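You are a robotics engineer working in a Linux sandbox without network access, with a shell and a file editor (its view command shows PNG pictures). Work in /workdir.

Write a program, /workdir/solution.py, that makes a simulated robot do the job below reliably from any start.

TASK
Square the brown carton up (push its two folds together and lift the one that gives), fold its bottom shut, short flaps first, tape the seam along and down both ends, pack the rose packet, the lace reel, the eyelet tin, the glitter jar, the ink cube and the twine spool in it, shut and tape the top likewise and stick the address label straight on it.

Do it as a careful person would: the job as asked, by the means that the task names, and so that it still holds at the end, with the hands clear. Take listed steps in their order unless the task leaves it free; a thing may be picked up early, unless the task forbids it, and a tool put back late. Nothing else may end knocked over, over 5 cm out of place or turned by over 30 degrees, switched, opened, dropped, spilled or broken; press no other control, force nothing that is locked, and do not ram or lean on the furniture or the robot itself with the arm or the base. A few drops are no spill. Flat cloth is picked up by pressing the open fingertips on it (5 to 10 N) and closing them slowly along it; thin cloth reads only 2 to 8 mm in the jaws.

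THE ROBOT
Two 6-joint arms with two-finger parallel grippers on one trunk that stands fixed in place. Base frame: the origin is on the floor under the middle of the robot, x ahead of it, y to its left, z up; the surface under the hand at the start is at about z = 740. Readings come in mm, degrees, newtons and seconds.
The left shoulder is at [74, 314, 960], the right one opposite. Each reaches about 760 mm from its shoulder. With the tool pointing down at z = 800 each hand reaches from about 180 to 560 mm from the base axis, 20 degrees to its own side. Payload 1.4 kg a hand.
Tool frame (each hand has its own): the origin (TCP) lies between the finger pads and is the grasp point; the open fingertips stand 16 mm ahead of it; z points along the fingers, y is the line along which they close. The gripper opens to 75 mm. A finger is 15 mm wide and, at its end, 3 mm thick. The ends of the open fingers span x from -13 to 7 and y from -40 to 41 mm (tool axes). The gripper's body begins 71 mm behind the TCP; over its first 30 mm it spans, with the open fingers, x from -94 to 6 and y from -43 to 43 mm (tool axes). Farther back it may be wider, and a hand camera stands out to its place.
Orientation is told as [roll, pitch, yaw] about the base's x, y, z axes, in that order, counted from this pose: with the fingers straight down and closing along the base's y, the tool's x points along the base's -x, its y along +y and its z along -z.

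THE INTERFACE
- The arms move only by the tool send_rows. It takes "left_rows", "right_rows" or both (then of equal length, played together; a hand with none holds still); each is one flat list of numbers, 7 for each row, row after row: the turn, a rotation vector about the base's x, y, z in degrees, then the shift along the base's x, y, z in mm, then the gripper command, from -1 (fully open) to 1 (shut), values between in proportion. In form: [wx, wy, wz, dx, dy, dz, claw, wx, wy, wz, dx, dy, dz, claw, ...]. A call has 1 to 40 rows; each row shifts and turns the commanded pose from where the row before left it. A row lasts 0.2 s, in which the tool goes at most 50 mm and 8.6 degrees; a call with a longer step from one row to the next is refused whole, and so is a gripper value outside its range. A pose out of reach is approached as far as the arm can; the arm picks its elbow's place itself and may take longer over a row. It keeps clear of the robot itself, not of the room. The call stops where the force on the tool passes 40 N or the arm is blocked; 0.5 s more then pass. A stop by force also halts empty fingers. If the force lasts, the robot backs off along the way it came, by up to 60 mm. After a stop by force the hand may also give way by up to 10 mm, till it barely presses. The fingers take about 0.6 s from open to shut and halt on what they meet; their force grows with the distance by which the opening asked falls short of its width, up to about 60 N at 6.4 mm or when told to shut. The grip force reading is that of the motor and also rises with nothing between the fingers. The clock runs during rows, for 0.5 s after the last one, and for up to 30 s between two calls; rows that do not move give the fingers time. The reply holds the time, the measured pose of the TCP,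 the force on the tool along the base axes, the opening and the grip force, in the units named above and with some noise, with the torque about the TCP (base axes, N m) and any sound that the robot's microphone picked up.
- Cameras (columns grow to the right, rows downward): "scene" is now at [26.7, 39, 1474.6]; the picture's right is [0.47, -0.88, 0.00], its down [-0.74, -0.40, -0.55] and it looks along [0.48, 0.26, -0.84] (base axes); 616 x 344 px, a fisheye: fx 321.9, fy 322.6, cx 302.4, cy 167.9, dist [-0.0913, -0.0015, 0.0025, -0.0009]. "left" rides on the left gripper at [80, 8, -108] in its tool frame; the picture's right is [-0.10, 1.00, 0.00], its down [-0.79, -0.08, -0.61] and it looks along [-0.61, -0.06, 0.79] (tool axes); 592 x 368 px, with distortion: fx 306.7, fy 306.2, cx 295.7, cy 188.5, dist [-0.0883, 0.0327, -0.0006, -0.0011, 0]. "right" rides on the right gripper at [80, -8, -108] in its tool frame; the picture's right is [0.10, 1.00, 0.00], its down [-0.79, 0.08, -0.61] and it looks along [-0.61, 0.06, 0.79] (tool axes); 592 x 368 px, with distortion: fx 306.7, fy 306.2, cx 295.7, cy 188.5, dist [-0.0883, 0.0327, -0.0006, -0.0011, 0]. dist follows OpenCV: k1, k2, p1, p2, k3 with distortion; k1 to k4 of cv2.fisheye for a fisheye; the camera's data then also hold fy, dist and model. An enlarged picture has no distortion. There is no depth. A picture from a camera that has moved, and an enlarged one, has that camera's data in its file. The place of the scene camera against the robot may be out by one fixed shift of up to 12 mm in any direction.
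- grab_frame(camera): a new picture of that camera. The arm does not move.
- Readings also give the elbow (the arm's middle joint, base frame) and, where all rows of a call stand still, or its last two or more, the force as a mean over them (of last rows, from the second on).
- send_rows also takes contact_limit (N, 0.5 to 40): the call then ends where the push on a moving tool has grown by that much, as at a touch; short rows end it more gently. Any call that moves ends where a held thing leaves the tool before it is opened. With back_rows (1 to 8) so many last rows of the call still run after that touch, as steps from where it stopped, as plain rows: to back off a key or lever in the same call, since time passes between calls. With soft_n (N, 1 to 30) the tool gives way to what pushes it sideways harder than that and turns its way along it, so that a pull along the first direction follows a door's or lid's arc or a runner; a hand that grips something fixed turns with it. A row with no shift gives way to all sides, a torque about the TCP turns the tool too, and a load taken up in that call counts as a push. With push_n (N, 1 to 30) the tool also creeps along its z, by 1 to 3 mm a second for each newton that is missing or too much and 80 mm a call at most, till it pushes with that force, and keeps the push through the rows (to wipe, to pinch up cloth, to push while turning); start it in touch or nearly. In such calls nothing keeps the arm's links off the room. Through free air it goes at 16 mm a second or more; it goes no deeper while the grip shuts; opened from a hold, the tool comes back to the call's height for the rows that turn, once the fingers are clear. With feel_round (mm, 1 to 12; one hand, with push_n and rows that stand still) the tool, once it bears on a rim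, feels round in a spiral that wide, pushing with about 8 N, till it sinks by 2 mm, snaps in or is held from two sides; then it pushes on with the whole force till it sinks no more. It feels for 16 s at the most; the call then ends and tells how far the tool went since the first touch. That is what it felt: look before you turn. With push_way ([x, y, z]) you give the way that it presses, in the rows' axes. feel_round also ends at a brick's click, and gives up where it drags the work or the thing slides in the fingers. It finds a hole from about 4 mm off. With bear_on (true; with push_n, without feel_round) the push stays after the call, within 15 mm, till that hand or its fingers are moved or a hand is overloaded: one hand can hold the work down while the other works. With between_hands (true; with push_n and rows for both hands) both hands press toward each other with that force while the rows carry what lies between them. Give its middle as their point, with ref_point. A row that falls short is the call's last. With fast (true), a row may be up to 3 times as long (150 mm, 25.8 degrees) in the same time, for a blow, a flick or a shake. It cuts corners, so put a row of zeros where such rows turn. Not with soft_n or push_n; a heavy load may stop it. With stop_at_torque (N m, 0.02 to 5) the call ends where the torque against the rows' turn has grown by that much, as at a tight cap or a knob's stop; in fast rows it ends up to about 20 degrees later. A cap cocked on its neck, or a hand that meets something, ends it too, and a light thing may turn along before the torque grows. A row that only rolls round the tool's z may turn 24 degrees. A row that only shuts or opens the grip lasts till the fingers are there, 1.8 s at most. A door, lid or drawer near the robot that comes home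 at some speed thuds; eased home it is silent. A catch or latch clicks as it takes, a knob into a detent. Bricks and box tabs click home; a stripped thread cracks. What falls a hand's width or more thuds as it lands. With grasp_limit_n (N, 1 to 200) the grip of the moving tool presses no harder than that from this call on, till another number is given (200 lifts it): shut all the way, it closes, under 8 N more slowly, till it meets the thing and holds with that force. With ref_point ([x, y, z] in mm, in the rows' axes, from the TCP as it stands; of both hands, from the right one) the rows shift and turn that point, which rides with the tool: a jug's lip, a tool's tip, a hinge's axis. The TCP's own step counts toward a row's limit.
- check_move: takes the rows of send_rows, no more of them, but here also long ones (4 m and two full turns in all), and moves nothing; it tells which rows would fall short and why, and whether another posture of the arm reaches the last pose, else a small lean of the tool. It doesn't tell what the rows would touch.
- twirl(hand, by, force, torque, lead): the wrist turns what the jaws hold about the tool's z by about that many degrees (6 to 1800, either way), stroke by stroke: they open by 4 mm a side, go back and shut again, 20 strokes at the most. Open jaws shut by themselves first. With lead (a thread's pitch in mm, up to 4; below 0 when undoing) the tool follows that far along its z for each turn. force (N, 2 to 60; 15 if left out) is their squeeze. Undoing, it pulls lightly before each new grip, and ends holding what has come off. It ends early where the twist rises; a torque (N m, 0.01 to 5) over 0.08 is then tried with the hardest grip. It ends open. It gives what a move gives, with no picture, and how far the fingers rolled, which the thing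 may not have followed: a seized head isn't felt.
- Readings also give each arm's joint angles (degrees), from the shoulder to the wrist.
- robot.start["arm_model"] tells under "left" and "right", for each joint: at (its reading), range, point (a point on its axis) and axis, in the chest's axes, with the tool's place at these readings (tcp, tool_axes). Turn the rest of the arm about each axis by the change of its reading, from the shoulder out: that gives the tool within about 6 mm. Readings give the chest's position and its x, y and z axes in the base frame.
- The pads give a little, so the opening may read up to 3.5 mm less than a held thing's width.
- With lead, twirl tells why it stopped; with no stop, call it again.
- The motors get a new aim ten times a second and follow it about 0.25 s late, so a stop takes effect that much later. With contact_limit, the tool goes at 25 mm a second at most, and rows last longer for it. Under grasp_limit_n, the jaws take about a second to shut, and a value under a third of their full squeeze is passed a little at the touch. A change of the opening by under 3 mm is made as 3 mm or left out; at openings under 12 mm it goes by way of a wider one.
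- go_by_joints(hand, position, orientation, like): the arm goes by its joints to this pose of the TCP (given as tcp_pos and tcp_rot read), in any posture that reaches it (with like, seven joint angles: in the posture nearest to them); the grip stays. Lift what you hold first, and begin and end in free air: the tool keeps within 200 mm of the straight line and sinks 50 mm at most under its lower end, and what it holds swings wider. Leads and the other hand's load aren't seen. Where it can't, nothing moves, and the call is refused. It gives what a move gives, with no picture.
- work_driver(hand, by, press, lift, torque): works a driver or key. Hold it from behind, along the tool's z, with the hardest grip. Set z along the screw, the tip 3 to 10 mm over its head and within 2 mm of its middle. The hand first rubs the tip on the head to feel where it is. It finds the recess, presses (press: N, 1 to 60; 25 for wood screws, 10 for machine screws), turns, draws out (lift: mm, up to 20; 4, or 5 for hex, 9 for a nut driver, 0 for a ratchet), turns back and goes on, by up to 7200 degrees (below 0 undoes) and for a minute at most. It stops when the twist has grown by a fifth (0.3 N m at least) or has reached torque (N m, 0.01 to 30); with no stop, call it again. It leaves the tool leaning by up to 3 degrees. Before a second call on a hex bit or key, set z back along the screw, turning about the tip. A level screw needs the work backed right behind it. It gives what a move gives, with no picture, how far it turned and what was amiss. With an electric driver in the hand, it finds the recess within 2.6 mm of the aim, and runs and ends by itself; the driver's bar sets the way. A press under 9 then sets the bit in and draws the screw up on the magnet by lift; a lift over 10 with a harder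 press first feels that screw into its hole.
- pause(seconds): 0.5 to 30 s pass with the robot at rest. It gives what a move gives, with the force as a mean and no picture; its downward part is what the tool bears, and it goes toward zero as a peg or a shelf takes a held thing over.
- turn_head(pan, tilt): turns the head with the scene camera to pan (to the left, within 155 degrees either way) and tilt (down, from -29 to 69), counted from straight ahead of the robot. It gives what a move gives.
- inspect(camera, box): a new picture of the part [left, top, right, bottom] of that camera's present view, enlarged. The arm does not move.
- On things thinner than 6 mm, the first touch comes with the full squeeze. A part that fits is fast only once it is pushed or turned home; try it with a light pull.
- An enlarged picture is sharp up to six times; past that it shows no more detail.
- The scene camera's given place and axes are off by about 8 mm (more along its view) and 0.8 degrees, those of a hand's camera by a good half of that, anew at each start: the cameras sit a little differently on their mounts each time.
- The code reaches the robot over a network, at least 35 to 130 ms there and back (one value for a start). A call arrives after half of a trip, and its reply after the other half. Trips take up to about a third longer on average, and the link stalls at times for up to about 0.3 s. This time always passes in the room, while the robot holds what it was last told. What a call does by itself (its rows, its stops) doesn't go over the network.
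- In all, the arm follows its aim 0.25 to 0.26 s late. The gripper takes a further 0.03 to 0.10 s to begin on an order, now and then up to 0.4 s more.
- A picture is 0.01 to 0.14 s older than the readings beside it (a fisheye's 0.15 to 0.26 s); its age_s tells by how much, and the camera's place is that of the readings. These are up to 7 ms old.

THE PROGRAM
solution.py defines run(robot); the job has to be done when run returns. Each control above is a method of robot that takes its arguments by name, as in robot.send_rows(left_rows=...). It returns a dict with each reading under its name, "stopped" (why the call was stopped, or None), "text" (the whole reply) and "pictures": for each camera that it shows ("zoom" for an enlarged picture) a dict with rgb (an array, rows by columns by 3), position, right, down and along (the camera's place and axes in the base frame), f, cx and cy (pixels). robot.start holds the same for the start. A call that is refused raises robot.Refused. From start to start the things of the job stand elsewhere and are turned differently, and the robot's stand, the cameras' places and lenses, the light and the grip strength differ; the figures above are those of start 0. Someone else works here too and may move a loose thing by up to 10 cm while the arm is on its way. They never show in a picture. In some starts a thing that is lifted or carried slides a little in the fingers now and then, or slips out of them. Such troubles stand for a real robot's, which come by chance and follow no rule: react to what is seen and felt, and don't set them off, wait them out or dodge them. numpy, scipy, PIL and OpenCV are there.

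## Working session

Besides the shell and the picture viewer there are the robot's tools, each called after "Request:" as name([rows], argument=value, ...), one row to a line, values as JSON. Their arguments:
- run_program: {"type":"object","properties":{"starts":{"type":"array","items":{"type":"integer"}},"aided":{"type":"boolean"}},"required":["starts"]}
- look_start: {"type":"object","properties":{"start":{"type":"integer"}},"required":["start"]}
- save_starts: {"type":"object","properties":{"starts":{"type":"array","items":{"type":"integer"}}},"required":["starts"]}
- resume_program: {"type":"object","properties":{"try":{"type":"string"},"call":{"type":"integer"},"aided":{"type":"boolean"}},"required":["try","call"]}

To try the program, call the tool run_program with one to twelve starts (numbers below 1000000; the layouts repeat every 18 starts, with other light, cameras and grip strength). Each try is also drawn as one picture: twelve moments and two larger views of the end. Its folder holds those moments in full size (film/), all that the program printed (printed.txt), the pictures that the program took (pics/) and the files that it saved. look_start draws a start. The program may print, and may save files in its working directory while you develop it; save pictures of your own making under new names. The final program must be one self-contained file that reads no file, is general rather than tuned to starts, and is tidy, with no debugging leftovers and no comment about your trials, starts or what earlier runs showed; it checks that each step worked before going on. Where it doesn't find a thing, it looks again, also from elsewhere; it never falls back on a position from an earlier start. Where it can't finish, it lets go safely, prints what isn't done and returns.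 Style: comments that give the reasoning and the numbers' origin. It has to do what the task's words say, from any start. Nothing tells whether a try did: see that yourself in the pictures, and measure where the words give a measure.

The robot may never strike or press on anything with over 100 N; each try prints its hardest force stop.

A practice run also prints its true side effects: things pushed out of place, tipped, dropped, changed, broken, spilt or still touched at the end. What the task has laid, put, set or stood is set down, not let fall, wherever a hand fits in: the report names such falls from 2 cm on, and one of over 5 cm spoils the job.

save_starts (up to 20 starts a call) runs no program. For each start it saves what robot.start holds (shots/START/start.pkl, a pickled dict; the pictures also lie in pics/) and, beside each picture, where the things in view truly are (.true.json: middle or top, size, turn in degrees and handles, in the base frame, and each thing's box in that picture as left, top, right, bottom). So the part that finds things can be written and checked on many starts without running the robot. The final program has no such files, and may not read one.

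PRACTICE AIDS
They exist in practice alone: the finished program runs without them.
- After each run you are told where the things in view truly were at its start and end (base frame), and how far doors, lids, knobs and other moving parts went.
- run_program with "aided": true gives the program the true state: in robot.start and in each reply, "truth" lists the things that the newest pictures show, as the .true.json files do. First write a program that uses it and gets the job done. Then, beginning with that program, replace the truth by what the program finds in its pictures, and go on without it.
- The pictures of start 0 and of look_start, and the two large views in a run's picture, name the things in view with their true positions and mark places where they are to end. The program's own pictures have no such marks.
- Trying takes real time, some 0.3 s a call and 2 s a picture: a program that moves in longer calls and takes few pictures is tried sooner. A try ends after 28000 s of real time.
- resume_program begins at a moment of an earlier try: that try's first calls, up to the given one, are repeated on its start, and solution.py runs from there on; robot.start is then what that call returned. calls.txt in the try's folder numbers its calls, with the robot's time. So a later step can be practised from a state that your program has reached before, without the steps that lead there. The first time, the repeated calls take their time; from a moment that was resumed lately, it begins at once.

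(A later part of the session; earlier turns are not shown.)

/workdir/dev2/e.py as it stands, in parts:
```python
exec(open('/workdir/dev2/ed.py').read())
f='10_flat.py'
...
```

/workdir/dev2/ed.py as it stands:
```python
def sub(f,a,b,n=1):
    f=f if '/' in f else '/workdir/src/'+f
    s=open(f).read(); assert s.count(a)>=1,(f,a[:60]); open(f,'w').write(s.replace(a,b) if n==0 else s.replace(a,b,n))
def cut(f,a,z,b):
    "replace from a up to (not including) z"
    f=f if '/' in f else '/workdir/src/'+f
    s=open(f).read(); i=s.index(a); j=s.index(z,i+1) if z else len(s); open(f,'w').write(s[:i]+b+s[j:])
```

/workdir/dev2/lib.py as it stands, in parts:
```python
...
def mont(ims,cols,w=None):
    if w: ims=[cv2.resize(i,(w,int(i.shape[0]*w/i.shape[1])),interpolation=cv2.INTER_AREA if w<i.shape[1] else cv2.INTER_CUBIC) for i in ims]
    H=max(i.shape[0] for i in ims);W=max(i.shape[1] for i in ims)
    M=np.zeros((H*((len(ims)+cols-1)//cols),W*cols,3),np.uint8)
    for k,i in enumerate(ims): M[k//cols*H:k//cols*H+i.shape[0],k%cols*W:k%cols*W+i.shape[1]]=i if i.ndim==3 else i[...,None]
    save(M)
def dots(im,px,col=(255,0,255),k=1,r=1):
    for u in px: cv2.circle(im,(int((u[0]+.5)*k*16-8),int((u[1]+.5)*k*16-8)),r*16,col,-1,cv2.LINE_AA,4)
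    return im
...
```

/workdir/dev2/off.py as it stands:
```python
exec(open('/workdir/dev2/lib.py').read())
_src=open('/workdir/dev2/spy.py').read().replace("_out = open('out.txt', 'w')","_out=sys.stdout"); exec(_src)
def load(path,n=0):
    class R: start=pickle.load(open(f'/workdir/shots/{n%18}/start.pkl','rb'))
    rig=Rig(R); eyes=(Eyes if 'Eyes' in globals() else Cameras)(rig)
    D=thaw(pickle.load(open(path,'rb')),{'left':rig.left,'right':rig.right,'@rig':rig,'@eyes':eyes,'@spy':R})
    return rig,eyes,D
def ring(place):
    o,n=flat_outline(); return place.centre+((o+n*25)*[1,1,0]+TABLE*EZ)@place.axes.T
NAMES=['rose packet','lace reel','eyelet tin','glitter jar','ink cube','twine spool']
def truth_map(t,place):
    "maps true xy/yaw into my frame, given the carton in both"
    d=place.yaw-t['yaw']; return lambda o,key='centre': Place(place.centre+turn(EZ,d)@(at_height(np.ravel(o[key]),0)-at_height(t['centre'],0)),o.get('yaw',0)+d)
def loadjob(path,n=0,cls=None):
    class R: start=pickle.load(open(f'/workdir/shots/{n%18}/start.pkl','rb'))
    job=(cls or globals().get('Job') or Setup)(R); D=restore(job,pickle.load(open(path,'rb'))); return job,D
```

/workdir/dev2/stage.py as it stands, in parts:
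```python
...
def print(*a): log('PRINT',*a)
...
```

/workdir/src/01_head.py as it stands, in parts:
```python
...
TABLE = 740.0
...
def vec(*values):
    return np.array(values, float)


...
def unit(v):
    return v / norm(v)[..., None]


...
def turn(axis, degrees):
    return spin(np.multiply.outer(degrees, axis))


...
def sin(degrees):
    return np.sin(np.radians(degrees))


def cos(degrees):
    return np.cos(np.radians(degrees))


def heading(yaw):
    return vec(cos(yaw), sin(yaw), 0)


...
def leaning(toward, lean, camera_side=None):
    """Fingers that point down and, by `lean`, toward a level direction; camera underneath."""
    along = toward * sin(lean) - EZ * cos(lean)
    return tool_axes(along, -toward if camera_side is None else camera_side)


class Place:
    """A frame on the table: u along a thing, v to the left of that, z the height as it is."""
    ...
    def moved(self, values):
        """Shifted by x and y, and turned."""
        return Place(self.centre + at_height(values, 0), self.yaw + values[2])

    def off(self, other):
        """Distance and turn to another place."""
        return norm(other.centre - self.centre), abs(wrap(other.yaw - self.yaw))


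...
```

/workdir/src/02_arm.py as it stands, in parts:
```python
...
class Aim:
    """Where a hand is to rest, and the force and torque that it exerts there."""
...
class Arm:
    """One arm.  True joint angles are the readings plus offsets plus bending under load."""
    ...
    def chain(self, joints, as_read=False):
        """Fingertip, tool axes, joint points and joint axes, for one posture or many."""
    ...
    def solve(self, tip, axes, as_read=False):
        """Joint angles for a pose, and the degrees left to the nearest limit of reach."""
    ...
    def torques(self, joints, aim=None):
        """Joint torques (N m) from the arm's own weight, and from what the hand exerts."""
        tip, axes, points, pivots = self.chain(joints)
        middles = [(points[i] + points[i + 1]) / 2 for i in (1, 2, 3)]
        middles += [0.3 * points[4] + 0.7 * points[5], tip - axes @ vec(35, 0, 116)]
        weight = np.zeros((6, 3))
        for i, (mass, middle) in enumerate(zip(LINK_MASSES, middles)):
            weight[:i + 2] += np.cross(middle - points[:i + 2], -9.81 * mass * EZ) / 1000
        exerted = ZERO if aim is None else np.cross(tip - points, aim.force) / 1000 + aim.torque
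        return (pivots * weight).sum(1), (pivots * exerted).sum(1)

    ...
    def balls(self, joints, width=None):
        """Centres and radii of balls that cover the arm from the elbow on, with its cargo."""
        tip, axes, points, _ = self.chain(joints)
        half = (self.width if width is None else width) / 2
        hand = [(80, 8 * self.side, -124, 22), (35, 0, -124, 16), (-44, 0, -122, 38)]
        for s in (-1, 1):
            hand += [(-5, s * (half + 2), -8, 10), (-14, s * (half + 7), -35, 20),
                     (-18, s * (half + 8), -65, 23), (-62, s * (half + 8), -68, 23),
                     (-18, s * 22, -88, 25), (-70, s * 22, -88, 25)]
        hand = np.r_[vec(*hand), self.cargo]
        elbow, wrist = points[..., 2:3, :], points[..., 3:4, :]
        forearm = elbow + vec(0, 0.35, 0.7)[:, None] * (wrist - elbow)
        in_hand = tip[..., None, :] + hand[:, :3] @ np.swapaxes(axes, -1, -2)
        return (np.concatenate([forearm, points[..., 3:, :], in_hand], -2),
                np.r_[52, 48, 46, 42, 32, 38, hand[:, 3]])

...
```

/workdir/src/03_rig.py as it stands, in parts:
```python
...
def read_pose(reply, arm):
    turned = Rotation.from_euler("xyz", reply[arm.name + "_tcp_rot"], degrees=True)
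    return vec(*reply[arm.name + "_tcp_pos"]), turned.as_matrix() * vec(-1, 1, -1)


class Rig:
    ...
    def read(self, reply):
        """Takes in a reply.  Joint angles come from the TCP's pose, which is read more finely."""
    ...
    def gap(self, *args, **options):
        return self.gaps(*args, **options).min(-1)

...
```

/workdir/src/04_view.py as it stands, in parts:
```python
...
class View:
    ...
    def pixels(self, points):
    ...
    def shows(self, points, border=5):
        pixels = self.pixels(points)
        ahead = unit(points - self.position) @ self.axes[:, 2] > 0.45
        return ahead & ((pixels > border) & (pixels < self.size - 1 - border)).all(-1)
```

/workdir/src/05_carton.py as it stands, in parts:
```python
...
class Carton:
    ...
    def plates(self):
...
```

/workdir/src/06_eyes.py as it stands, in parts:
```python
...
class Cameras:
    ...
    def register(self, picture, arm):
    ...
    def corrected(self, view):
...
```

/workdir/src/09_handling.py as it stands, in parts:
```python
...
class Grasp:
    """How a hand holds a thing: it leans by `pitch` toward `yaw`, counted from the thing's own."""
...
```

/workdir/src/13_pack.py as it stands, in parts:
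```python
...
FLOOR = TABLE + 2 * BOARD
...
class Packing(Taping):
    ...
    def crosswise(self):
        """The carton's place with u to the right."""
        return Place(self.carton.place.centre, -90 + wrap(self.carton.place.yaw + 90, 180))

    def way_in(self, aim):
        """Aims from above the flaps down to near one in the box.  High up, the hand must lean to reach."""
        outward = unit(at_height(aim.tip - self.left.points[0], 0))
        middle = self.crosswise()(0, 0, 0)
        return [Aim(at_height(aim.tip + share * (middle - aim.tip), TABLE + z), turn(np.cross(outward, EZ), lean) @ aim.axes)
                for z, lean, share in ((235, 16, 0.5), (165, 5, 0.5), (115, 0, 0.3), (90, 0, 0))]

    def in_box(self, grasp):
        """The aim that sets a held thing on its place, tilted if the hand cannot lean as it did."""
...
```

Request:
resume_program(try="081_start3", call=327, aided=true)

```text
start 3: the program ran to its end; ended at 863 s after 100 calls; force stops 0; side effects: none; picture: runs/085_start3/film.png
truly, at the start (base frame, mm): brown carton middle [482.0, -10.0, 742.0], turned -78.0 degrees; rose packet middle [644.0, 306.0, 757.0], turned -168.0 degrees; brown carton inside top [438.0, -19.0, 828.0], turned -78.0 degrees; lace reel middle [320.0, 154.0, 753.0], turned 75.0 degrees; eyelet tin middle [519.0, 340.0, 753.0], turned 3.0 degrees; glitter jar middle [536.0, 244.0, 759.0], turned 102.0 degrees; ink cube middle [324.0, 275.0, 752.0], turned -83.0 degrees; twine spool middle [406.0, 250.0, 759.0], turned -80.0 degrees; address label middle [724.0, -234.0, 815.0], turned -86.0 degrees; brown carton front bottom flap middle [390.0, -30.0, 742.0], turned to 0.0 degrees (shut 90.0, open 0.0); brown carton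 left bottom flap middle [386.0, 6.0, 749.0], turned to 0.0 degrees (shut 90.0, open 0.0); brown carton back bottom flap middle [426.0, -196.0, 752.0], turned to 0.0 degrees (shut 90.0, open 0.0); brown carton left wall middle [474.0, 24.0, 749.0], turned to 2.0 degrees (shut 90.0, open 0.0); second stapler arm middle [466.0, 435.0, 781.0], turned to -0.0 degrees (shut 0.0, open 9.0); brown carton back wall middle [517.0, -176.0, 752.0], turned to 178.0 degrees (shut 90.0, open 0.0); stapler middle [465.0, 435.0, 756.0], turned -5.0 degrees
truly, at the end (base frame, mm): brown carton middle [280.0, -47.0, 792.0], turned 91.0 degrees; rose packet middle [644.0, 306.0, 757.0], turned -168.0 degrees; brown carton inside top [367.0, -46.0, 748.0], turned 91.0 degrees; lace reel middle [408.0, -21.0, 759.0], turned 25.0 degrees; eyelet tin middle [519.0, 340.0, 753.0], turned 3.0 degrees; glitter jar middle [536.0, 244.0, 759.0], turned 102.0 degrees; ink cube middle [324.0, 275.0, 752.0], turned -83.0 degrees; twine spool middle [406.0, 250.0, 759.0], turned -80.0 degrees; address label middle [724.0, -234.0, 815.0], turned -86.0 degrees; second stapler arm middle [466.0, 435.0, 781.0], turned to -0.0 degrees (shut 0.0, open 9.0); red tape gun middle [350.0, -344.0, 769.0], turned 62.0 degrees; parcel tape roll middle [485.0, -640.0, 764.0], turned -90.0 degrees; stapler middle [465.0, 435.0, 756.0], turned -5.0 degrees
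truly, parts that move: brown carton front bottom flap turns from 90 (shut) to 0 (open) degrees: 0 at the start, 0 to 90.3 on the way, 90.2 at the end; brown carton left bottom flap turns from 90 (shut) to 0 (open) degrees: 0 at the start, 0 to 96 on the way, 92 at the end; brown carton back bottom flap turns from 90 (shut) to 0 (open) degrees: 0 at the start, 0 to 90.4 on the way, 90.3 at the end; brown carton left wall turns from 90 (shut) to 0 (open) degrees: 2 at the start, 2 to 87.8 on the way, 87.8 at the end; second stapler arm turns from 0 (shut) to 9 (open) degrees: -0 at the start, -0 to -0 on the way, -0 at the end; brown carton back wall turns from 90 (shut) to 0 (open) degrees: 178 at the start, 92.2 to 178 on the way, 92.2 at the end; brown carton left top flap turns from 90 (shut) to 0 (open) degrees: 1.1 at the start, -0.3 to 1.1 on the way, -0.3 at the end; brown carton right bottom flap turns from 90 (shut) to 0 (open) degrees: 97.3 at the start, 90 to 97.3 on the way, 90 at the end
```

```bash
cd /workdir; dev2/lg 085_start3 220; ls runs/085_start3
```

```text
  see 329 [391.5 -24.8] 1.2 corner 88.3 [90.  90.1] [90.  90.1]  score 0.45 off 0 0
  tape share 1.00 rips 18
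  @ landed 342 t703 [421.0, -120.0, 872.0] -25.0 90 fbf=90.3 bbf=90.4 lbf=94.1 lw=87.8 | l [-0.1 -0.3  0.6] F[-4. 11.  2.] w0.0 | r [-1.2 -0.3 -3.1] F[ -3. -11.   1.] w0.0
  see 348 [413.3 -29.9] -0.6 corner 89.3 [90.1 90. ] [90.  89.7] on end score 0.72 off 22 2
  @ landed 359 t750 [391.0, -127.0, 798.0] 177.0 91 bbf=90.3 fbf=90.3 lbf=92.3 lw=87.8 | l [-1.  -1.2 -0.8] F[-3. 10.  0.] w0.0 | r [ 0.6 -1.1  2.1] F[ -3. -11.   1.] w0.0
  see 364 [381.6 -32.6] -1.6 corner 92.3 [90. 90.] [90.4 90. ]  score 0.54 off 32 1
  tape share 0.00 rips 18
  see 367 [382.9 -32.5] -1.5 corner 92.1 [0.  1.8] [0.5 0.7]  score 0.93 off 1 0
 ok turn_over 368 t763
  see 369 [383.  -32.4] -1.5 corner 92.1 [0.  1.9] [0.5 0.7]  score 0.93 off 0 0
  see 381 [347.5 -29.7] -90.1 corner 92.3 [1.6 1.7] [-0.4  1.8]  score 1.00 off 5 0
 ok bring 382 t794
== over call 382 t794
  pick lace reel left 0 True 53.3 score 0.82 389
  see 390 [347.3 -33.6] -89.5 corner 92.3 [2.  1.5] [-0.8  1.8]  score 1.00 off 4 1
  @ way0 393 t814 [269.0, -41.0, 792.0] 89.0 90 rw=87.8 lw=87.8 bbf=90.3 rbf=93.4 | l [-1.2 -2.4  1.1] F[ 1. -2.  1.] w53.3
  @ way3 395 t817 [269.0, -41.0, 792.0] 89.0 90 bbf=90.3 rbf=93.4 rw=87.8 | l [-2.4 -0.9  0.9] F[ 2. -4.  1.] w53.3
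  @ settled 398 t819 [269.0, -41.0, 792.0] 89.0 90 bbf=90.3 rbf=93.4 rw=87.8 | l [-0.3  0.4  0.1] F[-5.  5.  0.] w53.3
  @ set 401 t823 [277.0, -48.0, 792.0] 91.0 90 bbf=90.3 rbf=91.5 fbf=90.2 rw=87.8 lbf=92 | l [0.2 0.2 1.4] F[-1.  1.  0.] w53.3
PRINT At 839 s: the left hand cannot reach [347.  36. 975.].
 line 2342, in pack  line 550, in travel
  @ trouble 411 t839 [280.0, -47.0, 792.0] 91.0 90 rw=87.8 lw=87.8 fbf=90.2 rbf=90 | l [ 2.5 -1.  -1.6] F[ 0. -1. -2.] w0.0
PRINT At 856 s: the lace reel is not to be seen.
 line 2319, in pack  line 2309, in take_for_packing  line 2564, in pick  line 1418, in pick  line 2570, in still_there  line 1408, in still_there  line 1396, in look_for
  @ trouble 426 t856 [280.0, -47.0, 792.0] 91.0 90
  File "solution.py", line 2564, in pick
  File "solution.py", line 1418, in pick
  File "solution.py", line 2570, in still_there
  File "solution.py", line 1408, in still_there
  File "solution.py", line 1396, in look_for
<run_path>.Trouble: the lace reel is not to be seen
  @ fail 427 t856 [280.0, -47.0, 792.0] 91.0 90
== fail call 427 t856
real 229
c329.pkl
c329.png
c348.pkl
c348.png
c364.pkl
c364.png
c367.pkl
c367.png
c369.pkl
c369.png
c381.pkl
c381.png
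c390.pkl
c390.png
calls.txt
film
film.png
k_fail.pkl
k_over.pkl
m330_seen.png
m342_landed.png
m349_seen.png
m359_landed.png
m365_seen.png
m368_seen.png
m370_seen.png
m382_seen.png
m391_seen.png
m393_way0.png
m395_way3.png
m398_settled.png
m401_set.png
m408_pushed.png
m411_trouble.png
m426_trouble.png
m427_fail.png
out.txt
pics
printed.txt
solution.py
```

View /workdir/runs/085_start3/film.png

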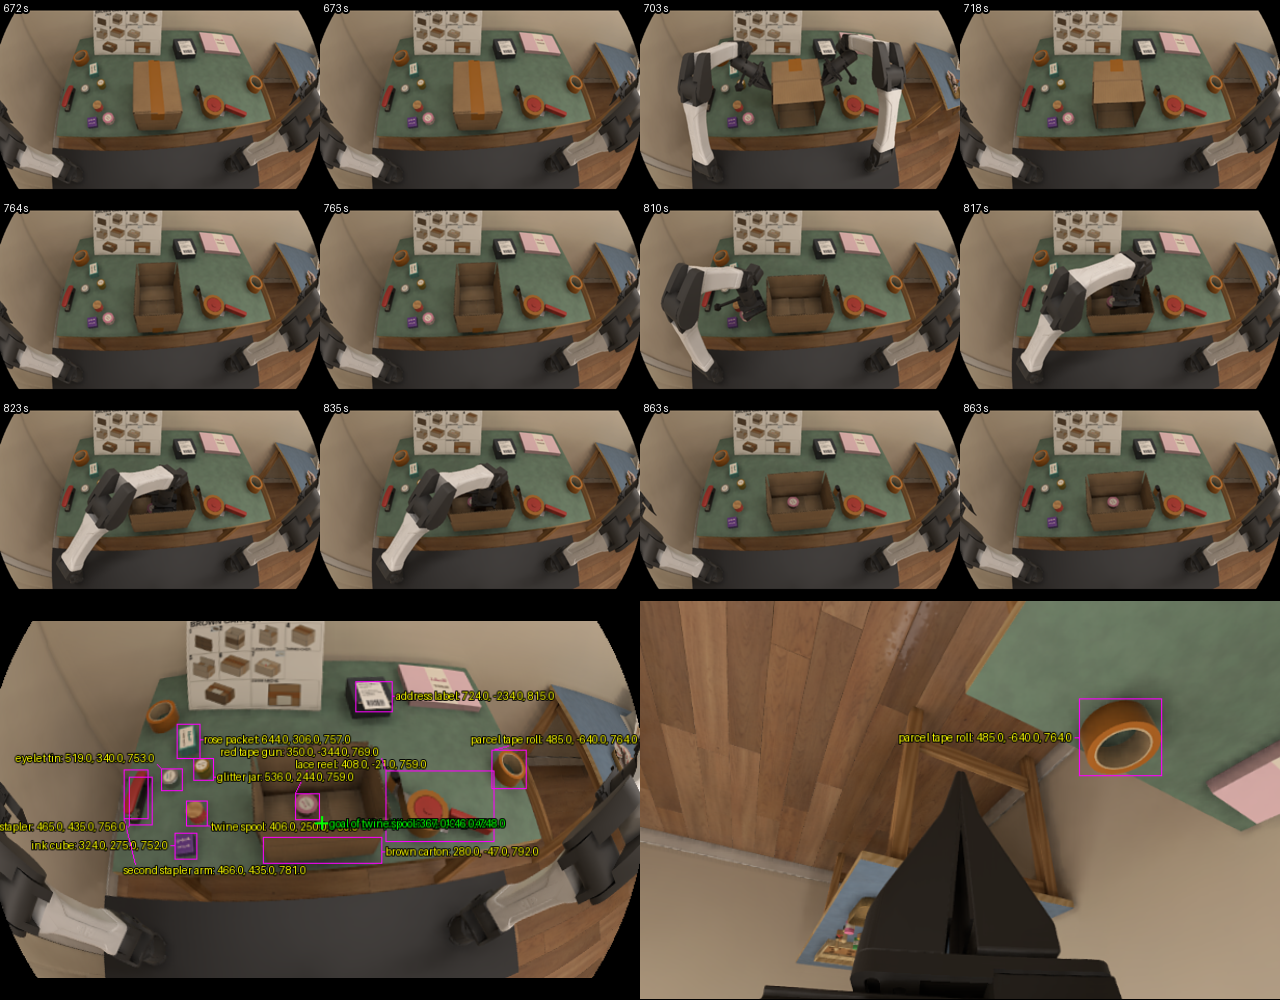

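```bash
cd /workdir/runs/085_start3; python3 - <<'E'
import cv2,numpy as np
ims=[]
for f in ['m393_way0','m398_settled','m401_set','m408_pushed']:
    im=cv2.imread(f+'.png')[70:250,170:390].astype(np.float32)/255
    ims.append(cv2.resize((im**0.55*255).astype(np.uint8),None,fx=3,fy=3,interpolation=cv2.INTER_CUBIC))
cv2.imwrite('/tmp/a.png',np.vstack([np.hstack(ims[:2]),np.hstack(ims[2:])]))
E
grep "@ pushed" out.txt; ls film | head -20; python3 -c "
import cv2;print(cv2.imread('film/'+__import__('os').listdir('film')[0]).shape)"
```

```text
  @ pushed 408 t835 [280.0, -47.0, 792.0] 91.0 90 bbf=90.3 rbf=90 fbf=90.2 rw=87.8 lbf=92 | l [0.5 0.1 0.5] F[ 3. -4. -0.] w0.0
00_672s.png
01_673s.png
02_703s.png
03_718s.png
04_764s.png
05_765s.png
06_810s.png
07_817s.png
08_823s.png
09_835s.png
10_863s.png
11_863s.png
(400, 640, 3)
```

View /tmp/a.png

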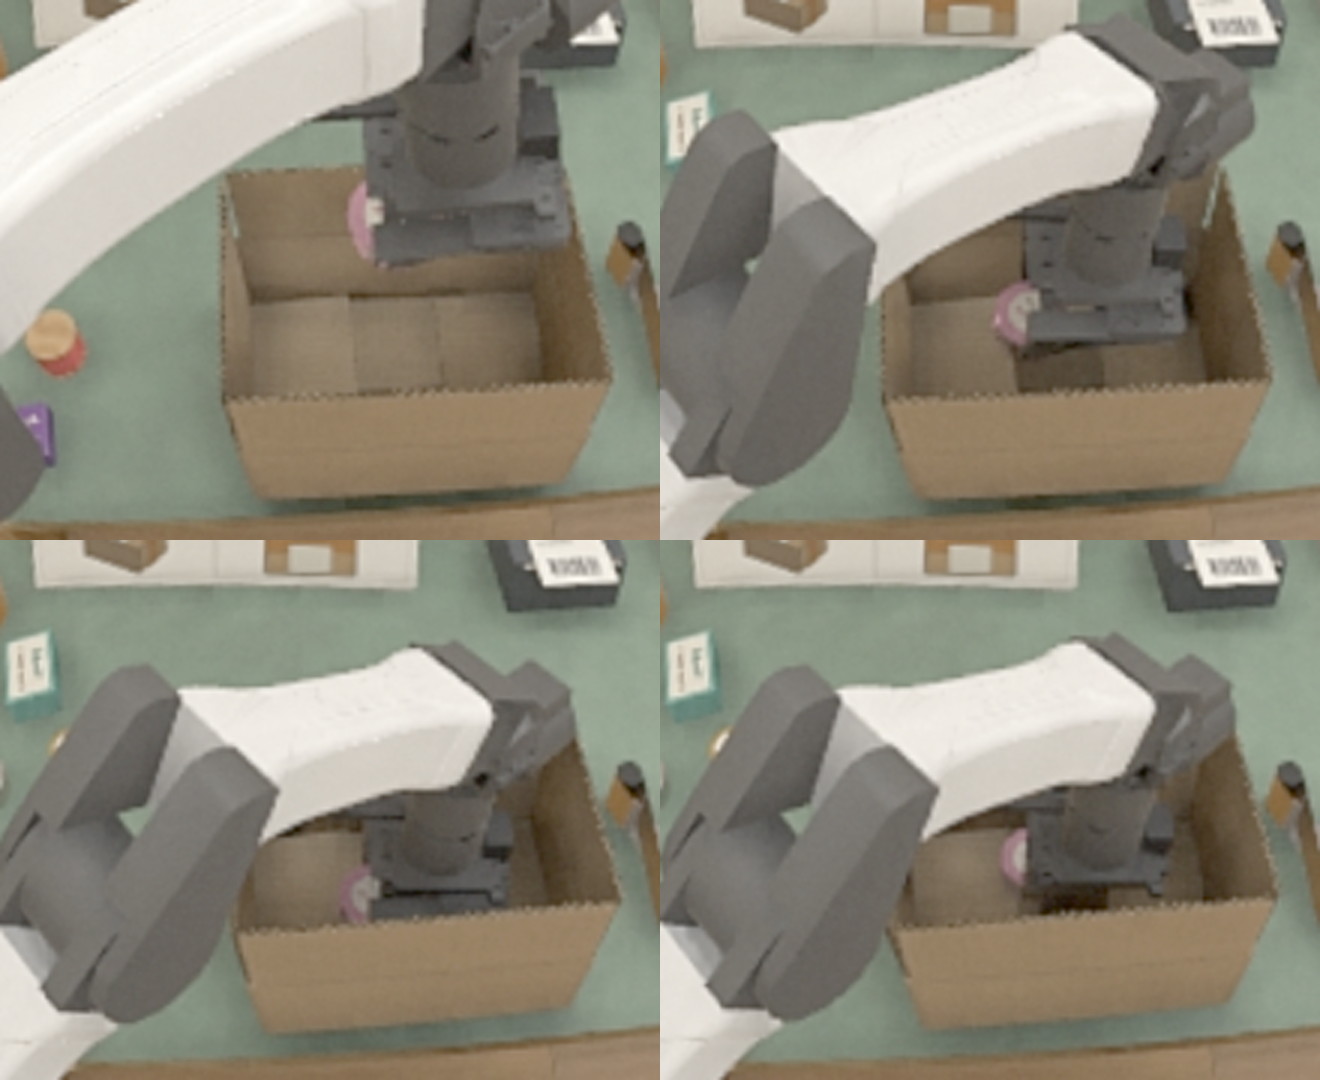

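```bash
cd /workdir/runs/085_start3; ls pics | tail -12; sed -n 395,404p calls.txt | cut -c1-300; cat pics/$(ls pics | grep scene.json | tail -1) | head -c 700; cat ../../dev2/lib.py
```

```text
466_zoom.json
466_zoom.png
467_zoom.json
467_zoom.png
468_zoom.json
468_zoom.png
469_zoom.json
469_zoom.png
470_scene.json
470_scene.png
471_scene.json
471_scene.png
395 817.2 s grab_frame
396 818.1 s send_rows
397 818.9 s send_rows
398 819.0 s grab_frame
399 821.2 s send_rows
400 822.6 s send_rows
401 822.7 s grab_frame
402 824.7 s send_rows
403 826.2 s send_rows
404 828.4 s send_rows
{"position": [31.7, -5.5, 1470.1], "right": [-0.0703, -0.9975, 0.0], "down": [-0.8641, 0.0609, -0.4996], "along": [0.4983, -0.0351, -0.8663], "f": 321.9, "cx": 302.4, "cy": 167.9, "fy": 322.6, "dist": [-0.0913, -0.0015, 0.0025, -0.0009], "model": "fisheye", "age_s": 0.178}import glob,pickle,json,sys,time,os
exec(''.join(open(f).read() for f in sorted(glob.glob('/workdir/src/[0-9]*.py'))))
np.set_printoptions(precision=1,suppress=True,linewidth=190)
def save(im,name='/tmp/a.png'): cv2.imwrite(name,np.ascontiguousarray(im[...,::-1]))
def mont(ims,cols,w=None):
    if w: ims=[cv2.resize(i,(w,int(i.shape[0]*w/i.shape[1])),interpolation=cv2.INTER_AREA if w<i.shape[1] else cv2.INTER_CUBIC) for i in ims]
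    H=max(i.shape[0] for i in ims);W=max(i.shape[1] for i in ims)
    M=np.zeros((H*((len(ims)+cols-1)//cols),W*cols,3),np.uint8)
    for k,i in enumerate(ims): M[k//cols*H:k//cols*H+i.shape[0],k%cols*W:k%cols*W+i.shape[1]]=i if i.ndim==3 else i[...,None]
    save(M)
def dots(im,px,col=(255,0,255),k=1,r=1):
    for u in px: cv2.circle(im,(int((u[0]+.5)*k*16-8),int((u[1]+.5)*k*16-8)),r*16,col,-1,cv2.LINE_AA,4)
    return im
def text(im,s):
    im=im.copy(); cv2.putText(im,s,(4,18),0,.55,(255,255,0),2); return im
```

```bash
cd /workdir/dev2; cat > w1.py <<'E'
exec(open('/workdir/dev2/off.py').read())
job,D=loadjob('/workdir/runs/085_start3/k_fail.pkl',3)
R='/workdir/runs/085_start3/'
p=json.load(open(R+'pics/471_scene.json')); ims=[]
reel=job.items[1]; print(reel.name,job.carton.place.centre)
aim=job.in_box(Grasp(job.left,reel,0,0)); way=job.way_in(aim)
for f,a in (('m393_way0',way[0]),('m398_settled',way[3]),('m401_set',aim)):
    p['rgb']=cv2.imread(R+f+'.png')[...,::-1]; v=job.eyes.corrected(job.eyes.register(p,None))
    q=job.left.solve(a.tip,a.axes)[0]; tip,ax,P,A=job.left.chain(q); print(q,P[4],A[4])
    k=5; im=cv2.resize(((v.rgb/255)**.5*255).astype(np.uint8),None,fx=k,fy=k,interpolation=cv2.INTER_CUBIC)
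    dots(im,v.pixels(P[2:]),(255,0,0),k,3); dots(im,v.pixels(np.array([P[4]+t*A[4] for t in (-90,-60,-30,30,60,90)])),(0,255,255),k,3)
    dots(im,v.pixels(np.array([P[4]+t*A[4]+28*(cos(w)*ax[:,2]+sin(w)*np.cross(A[4],ax[:,2])) for t in (75,) for w in range(0,360,15)])),(255,255,0),k,1)
    c=v.pixels(P[4])*k; x,y=int(c[0])-260,max(int(c[1])-220,0); ims.append(im[y:y+520,x:x+480])
mont(ims,3)
E
python3 w1.py
```

```text
lace reel [347.3 -33.6   0. ]
[ 52.1  34.2  58.4  75.3  93.3 -37.3] [ 320.9  -41.3 1158. ] [ 0.6 -0.8  0.2]
[ 49.9  53.3  59.3  71.   91.5 -39.6] [ 365.5  -64.7 1008.8] [ 0.6 -0.8 -0.1]
[ 50.1  58.5  66.4  58.7  91.5 -39.4] [365.5 -64.7 936.9] [ 0.6 -0.8 -0.1]
```

View /tmp/a.png

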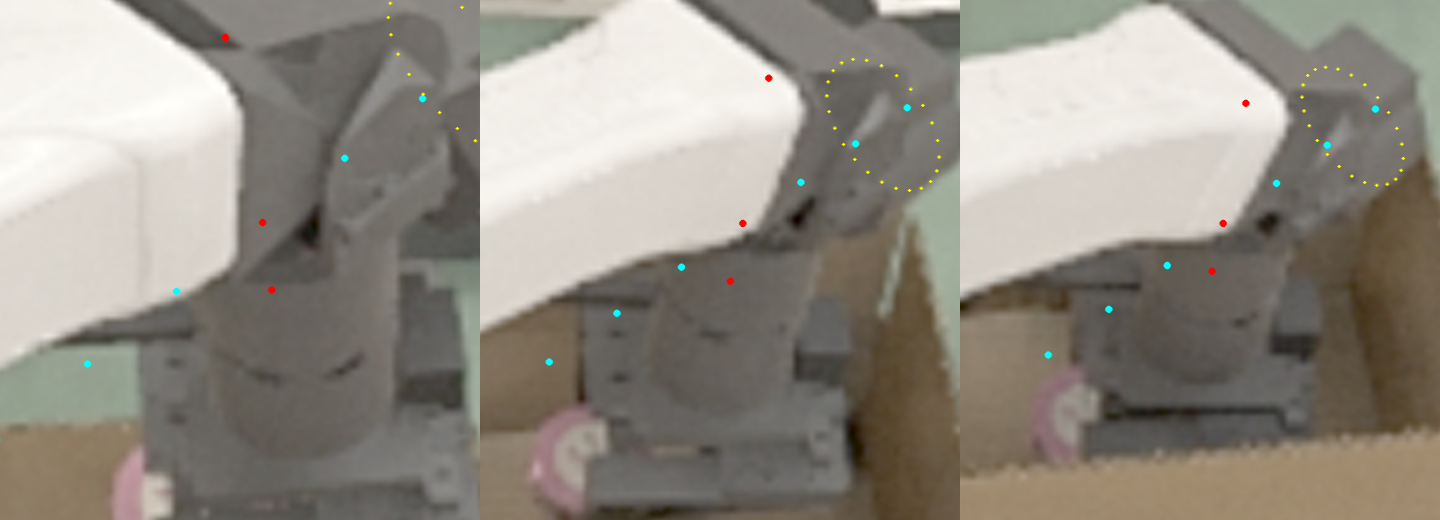

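```bash
cd /workdir/dev2; cat > w2.py <<'E'
exec(open('/workdir/dev2/off.py').read())
arm=Arm('left',1)
def cloud(aim,w):
    q,m=arm.solve(aim.tip,aim.axes); tip,ax,P,A=arm.chain(q); h=w/2; out={}
    T=lambda p:tip+np.array(p,float)@ax.T
    out['cam']=(T([(80,8,-124)]),16)
    out['rail']=(T([(x,y,z) for x in(-94,6) for y in(-43,43) for z in(-77,-100)]),0)
    out['base']=(T([(x,s*(h+25),z) for x in(-88,6) for s in(-1,1) for z in(-62,-85)]),0)
    out['mot']=(T([(-44+33*cos(a),33*sin(a),z) for a in range(0,360,30) for z in (-110,-140,-165)]),0)
    e1=unit(P[4]-P[3]); e2=np.cross(A[4],e1)
    out['j5']=(np.array([P[4]+t*A[4]+30*(cos(a)*e1+sin(a)*e2) for t in np.arange(30,101,10) for a in range(0,360,20)]),0)
    return out,m
def clear(box,aim,w):
    C,m=cloud(aim,w); R={}
    for k,(p,r) in C.items():
        l=(p-box(0,0,0))@box.axes; inside=np.minimum(120-np.abs(l[:,0]),85-np.abs(l[:,1])); above=l[:,2]-(TABLE+189)
        d=np.where(above>0,np.hypot(np.maximum(inside,0),above),inside); R[k]=d.min()-r
    R['reach']=m*2
    return R
def hand(box,u,v,z,pitch,roll,yaw):
    ax=turn(box.u,roll)@leaning(heading(box.yaw+yaw),pitch)
    return Aim(box(u,v,z)+ax@vec(3,0,9),ax)
if __name__=='__main__':
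    box=Place(vec(347,-30,0),-90)
    for H,w in((26,60),(38,52)):
      for rolls in ((0,),(0,3,6),):
        print('H',H,'rolls',rolls)
        for v in (18,8,0,-10,-20):
            row=[]
            for u in (-25,-12,0,12,25,37):
                best=max((min(clear(box,hand(box,u,v,FLOOR+H-8,p,r,y),w).values()),p,r,y) for p in range(-10,26,2) for r in rolls for y in(-10,0,10,20))
                row.append('%4.0f(%3d,%d,%3d)'%best)
            print('%4d'%v,*row)
E
time python3 w2.py
```

```text
H 26 rolls (0,)
  18   -9( -6,0,-10)   -8( -2,0,-10)   -1( 12,0, 10)    4( 16,0,  0)    8( 22,0,  0)    9( 24,0,  0)
   8    0( -2,0,-10)    1(  4,0,-10)    2( 10,0,-10)    8( 14,0, 10)   12( 20,0, 10)   14( 24,0,  0)
   0    2( -2,0,-10)    4(  4,0,-10)    8(  8,0,-10)   10( 12,0, 10)   17( 16,0, 10)   18( 24,0,  0)
 -10    1( -2,0,-10)    4(  4,0,-10)    9(  8,0, 20)   15( 12,0, 20)   17( 16,0,  0)   20( 22,0,  0)
 -20    2( -2,0, 20)    4(  2,0, 20)    7(  8,0, 20)   10( 12,0,  0)   10( 18,0,  0)   10( 22,0,  0)
H 26 rolls (0, 3, 6)
  18    3( -2,6,-10)    4(  2,6,  0)    9(  8,6,-10)   12( 12,6,-10)   17( 16,6,  0)   17( 18,6,  0)
   8    3( -2,3,-10)    5(  2,6, 10)    9(  8,3,-10)   14( 12,6,-10)   19( 16,6,-10)   21( 22,3,  0)
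   0    3( -2,3,-10)    7(  2,6, 20)    9(  8,3, 20)   15( 12,6, 20)   18( 16,6, 10)   21( 22,3,  0)
 -10    2( -2,3, 20)    7(  2,6, 20)    9(  8,0, 20)   15( 12,0, 20)   17( 16,0,  0)   20( 22,0,  0)
 -20    2( -2,6, 20)    4(  2,0, 20)    7(  8,0, 20)   10( 12,0,  0)   10( 18,0,  0)   10( 22,0,  0)
H 38 rolls (0,)
  18   -4( -2,0,-10)    0(  6,0,-10)    6(  8,0,  0)   11( 12,0,  0)   16( 16,0,  0)   16( 20,0,  0)
   8    3( -2,0,-10)    5(  2,0,-10)    9(  8,0,-10)   13( 10,0, 10)   18( 16,0,  0)   21( 22,0,  0)
   0    3( -2,0,-10)    7(  2,0,-10)   11(  6,0,-10)   15( 10,0,-10)   20( 14,0,  0)   21( 22,0,  0)
 -10    3( -2,0,-10)    6(  2,0,-10)   12(  6,0, 20)   18( 10,0, 20)   20( 14,0,  0)   21( 22,0,  0)
 -20    2( -2,0, 20)    8(  2,0, 20)   11(  6,0, 20)   14( 10,0,  0)   14( 18,0,  0)   14( 24,0,  0)
H 38 rolls (0, 3, 6)
  18    3( -2,3,-10)    8(  2,6,-10)   12(  6,6,-10)   17( 10,6,-10)   21( 14,6,  0)   21( 22,6,  0)
   8    3( -4,6, 10)    8(  2,6,-10)   12(  6,6,-10)   17( 10,6,-10)   21( 14,6,  0)   21( 22,3,  0)
   0    4( -4,6, 20)    8(  2,6,-10)   12(  6,3, 20)   18( 10,6, 20)   21( 14,6,  0)   21( 22,3,  0)
 -10    4( -4,6, 20)    8(  2,3, 20)   12(  6,6, 20)   18( 10,0, 20)   20( 14,0,  0)   21( 22,0,  0)
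 -20    4( -4,6, 20)    8(  2,3, 20)   11(  6,0, 20)   14( 10,0,  0)   14( 18,0,  0)   14( 24,0,  0)
real	0m28.633s
user	0m28.694s
sys	0m0.047s
```

```bash
cd /workdir/dev2; cat > w3.py <<'E'
exec(open('/workdir/dev2/w2.py').read().split("if __name__")[0])
job,D=loadjob('/workdir/runs/085_start3/k_over.pkl',3); rig=job.rig; L=job.left; box=job.crosswise(); print(box.centre,box.yaw)
lens=job.eyes.register(rig.robot.start['pictures']['left'],None); st,sa=read_pose(rig.robot.start,L); st=st+16*sa[:,2]
pts=np.array([box(u,v,FLOOR+30) for u in(-55,0,60) for v in(-80,0,80)]); plates=job.carton.plates(); res=[]
for pitch,roll,yaw in itertools.product(range(-30,21,10),range(0,41,10),(-45,-30,-15,0,15,30,45)):
  ax=turn(box.u,roll)@leaning(heading(box.yaw+yaw),pitch)
  for u,v,z in itertools.product(range(-60,101,20),range(-60,101,20),(130,170,210,240)):
    tip=box(u,v,TABLE+z); R=ax@sa.T; view=lens.moved(R,tip-R@st); px=view.pixels(pts)
    if not view.shows(pts,12).all(): continue
    l=(view.position-box.centre)@box.axes
    if abs(l[1])>90 or abs(l[0])>150: continue
    q,m=L.solve(tip,ax)
    if m<4: continue
    res.append((px[:,1].max(),pitch,roll,yaw,u,v,z,m,q,l))
res.sort(key=lambda r:r[0]); n=0
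for r in res:
    g=rig.gap(L,r[8],75)
    if g>8: print(*[np.round(x) for x in r],round(g)); n+=1
    if n>25: break
E
python3 - <<'E'
exec(open('/workdir/dev2/ed.py').read())
sub('02_arm.py','tip, axes, points, _ = self.chain(joints)\n        half','tip, axes, points, pivots = self.chain(joints)\n        half')
sub('02_arm.py','''        in_hand = tip''','''        motor = points[..., 4:5, :] + 72 * self.side * pivots[..., 4:5, :]     # the fifth joint's juts out
        in_hand = tip''')
sub('02_arm.py','''[forearm, points[..., 3:, :], in_hand], -2),
                np.r_[52, 48, 46, 42, 32, 38, hand[:, 3]])''','''[forearm, points[..., 3:, :], motor, in_hand], -2),
                np.r_[52, 48, 46, 42, 32, 38, 38, hand[:, 3]])''')
E
time python3 w3.py
```

```text
[347.5 -29.7   0. ] -90.13927023924272
139.0 0 20 15 -40 -20 240 17.0 [ 56.  25.  72.  71. 105. -20.] [-120.  -76. 1092.] 44
140.0 0 20 15 -40 0 240 16.0 [ 54.  28.  68.  72. 105. -23.] [-120.  -56. 1092.] 56
141.0 0 20 15 -40 20 240 15.0 [ 52.  31.  64.  73. 105. -25.] [-120.  -36. 1092.] 67
141.0 0 10 15 -40 0 240 4.0 [ 51.  36.  54.  84.  97. -25.] [-120.  -35. 1100.] 61
142.0 0 10 15 -20 -40 210 12.0 [ 57.  33.  67.  76.  97. -19.] [-100.  -75. 1070.] 14
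142.0 0 20 15 -40 40 240 14.0 [ 50.  35.  59.  74. 104. -27.] [-120.  -16. 1092.] 62
142.0 0 10 15 -40 -20 240 6.0 [ 53.  32.  60.  82.  97. -23.] [-120.  -55. 1100.] 49
143.0 0 20 15 -40 60 240 12.0 [ 48.  39.  52.  76. 104. -29.] [-120.    4. 1092.] 62
143.0 0 10 15 -40 -40 240 7.0 [ 55.  29.  65.  81.  97. -20.] [-120.  -75. 1100.] 43
143.0 0 20 15 -40 80 240 9.0 [ 46.  43.  44.  79. 103. -31.] [-120.   24. 1092.] 51
145.0 10 10 15 -40 0 170 35.0 [ 49.  24.  88.  53.  92. -27.] [-140.  -38. 1013.] 20
145.0 10 10 15 -40 20 170 34.0 [ 47.  27.  83.  54.  91. -29.] [-140.  -18. 1013.] 15
148.0 0 10 0 -40 -60 240 9.0 [ 59.  25.  71.  79.  97. -31.] [-121.  -75. 1104.] 43
150.0 0 30 15 -40 0 240 27.0 [ 58.  22.  80.  61. 114. -21.] [-120.  -74. 1081.] 50
150.0 0 20 0 -20 -20 240 15.0 [ 59.  29.  68.  73. 106. -32.] [-101.  -56. 1099.] 42
151.0 0 10 0 -40 -40 240 8.0 [ 57.  28.  68.  80.  97. -34.] [-121.  -55. 1104.] 42
152.0 0 10 0 -20 -20 210 12.0 [ 56.  34.  64.  76.  97. -35.] [-101.  -35. 1074.] 23
152.0 10 10 0 -40 60 210 20.0 [ 43.  35.  64.  68.  89. -47.] [-141.   48. 1058.] 28
153.0 0 10 15 -40 40 210 7.0 [ 47.  42.  51.  81.  96. -29.] [-120.    5. 1070.] 26
153.0 0 30 15 -40 20 240 27.0 [ 55.  24.  77.  61. 113. -23.] [-120.  -54. 1081.] 62
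153.0 10 0 0 -40 0 170 22.0 [ 46.  32.  76.  66.  82. -44.] [-141.    7. 1018.] 22
154.0 0 10 15 -40 20 210 10.0 [ 49.  38.  58.  78.  96. -27.] [-120.  -15. 1070.] 33
154.0 0 10 0 -40 -20 240 7.0 [ 54.  31.  63.  81.  97. -36.] [-121.  -35. 1104.] 48
154.0 0 20 15 -40 -20 210 24.0 [ 57.  25.  80.  64. 105. -20.] [-120.  -76. 1062.] 22
154.0 0 10 15 -60 20 240 5.0 [ 47.  35.  56.  83.  96. -29.] [-140.  -15. 1100.] 60
154.0 0 10 15 -40 0 210 12.0 [ 51.  34.  64.  76.  97. -25.] [-120.  -35. 1070.] 43
real	0m7.594s
user	0m7.668s
sys	0m0.075s
```

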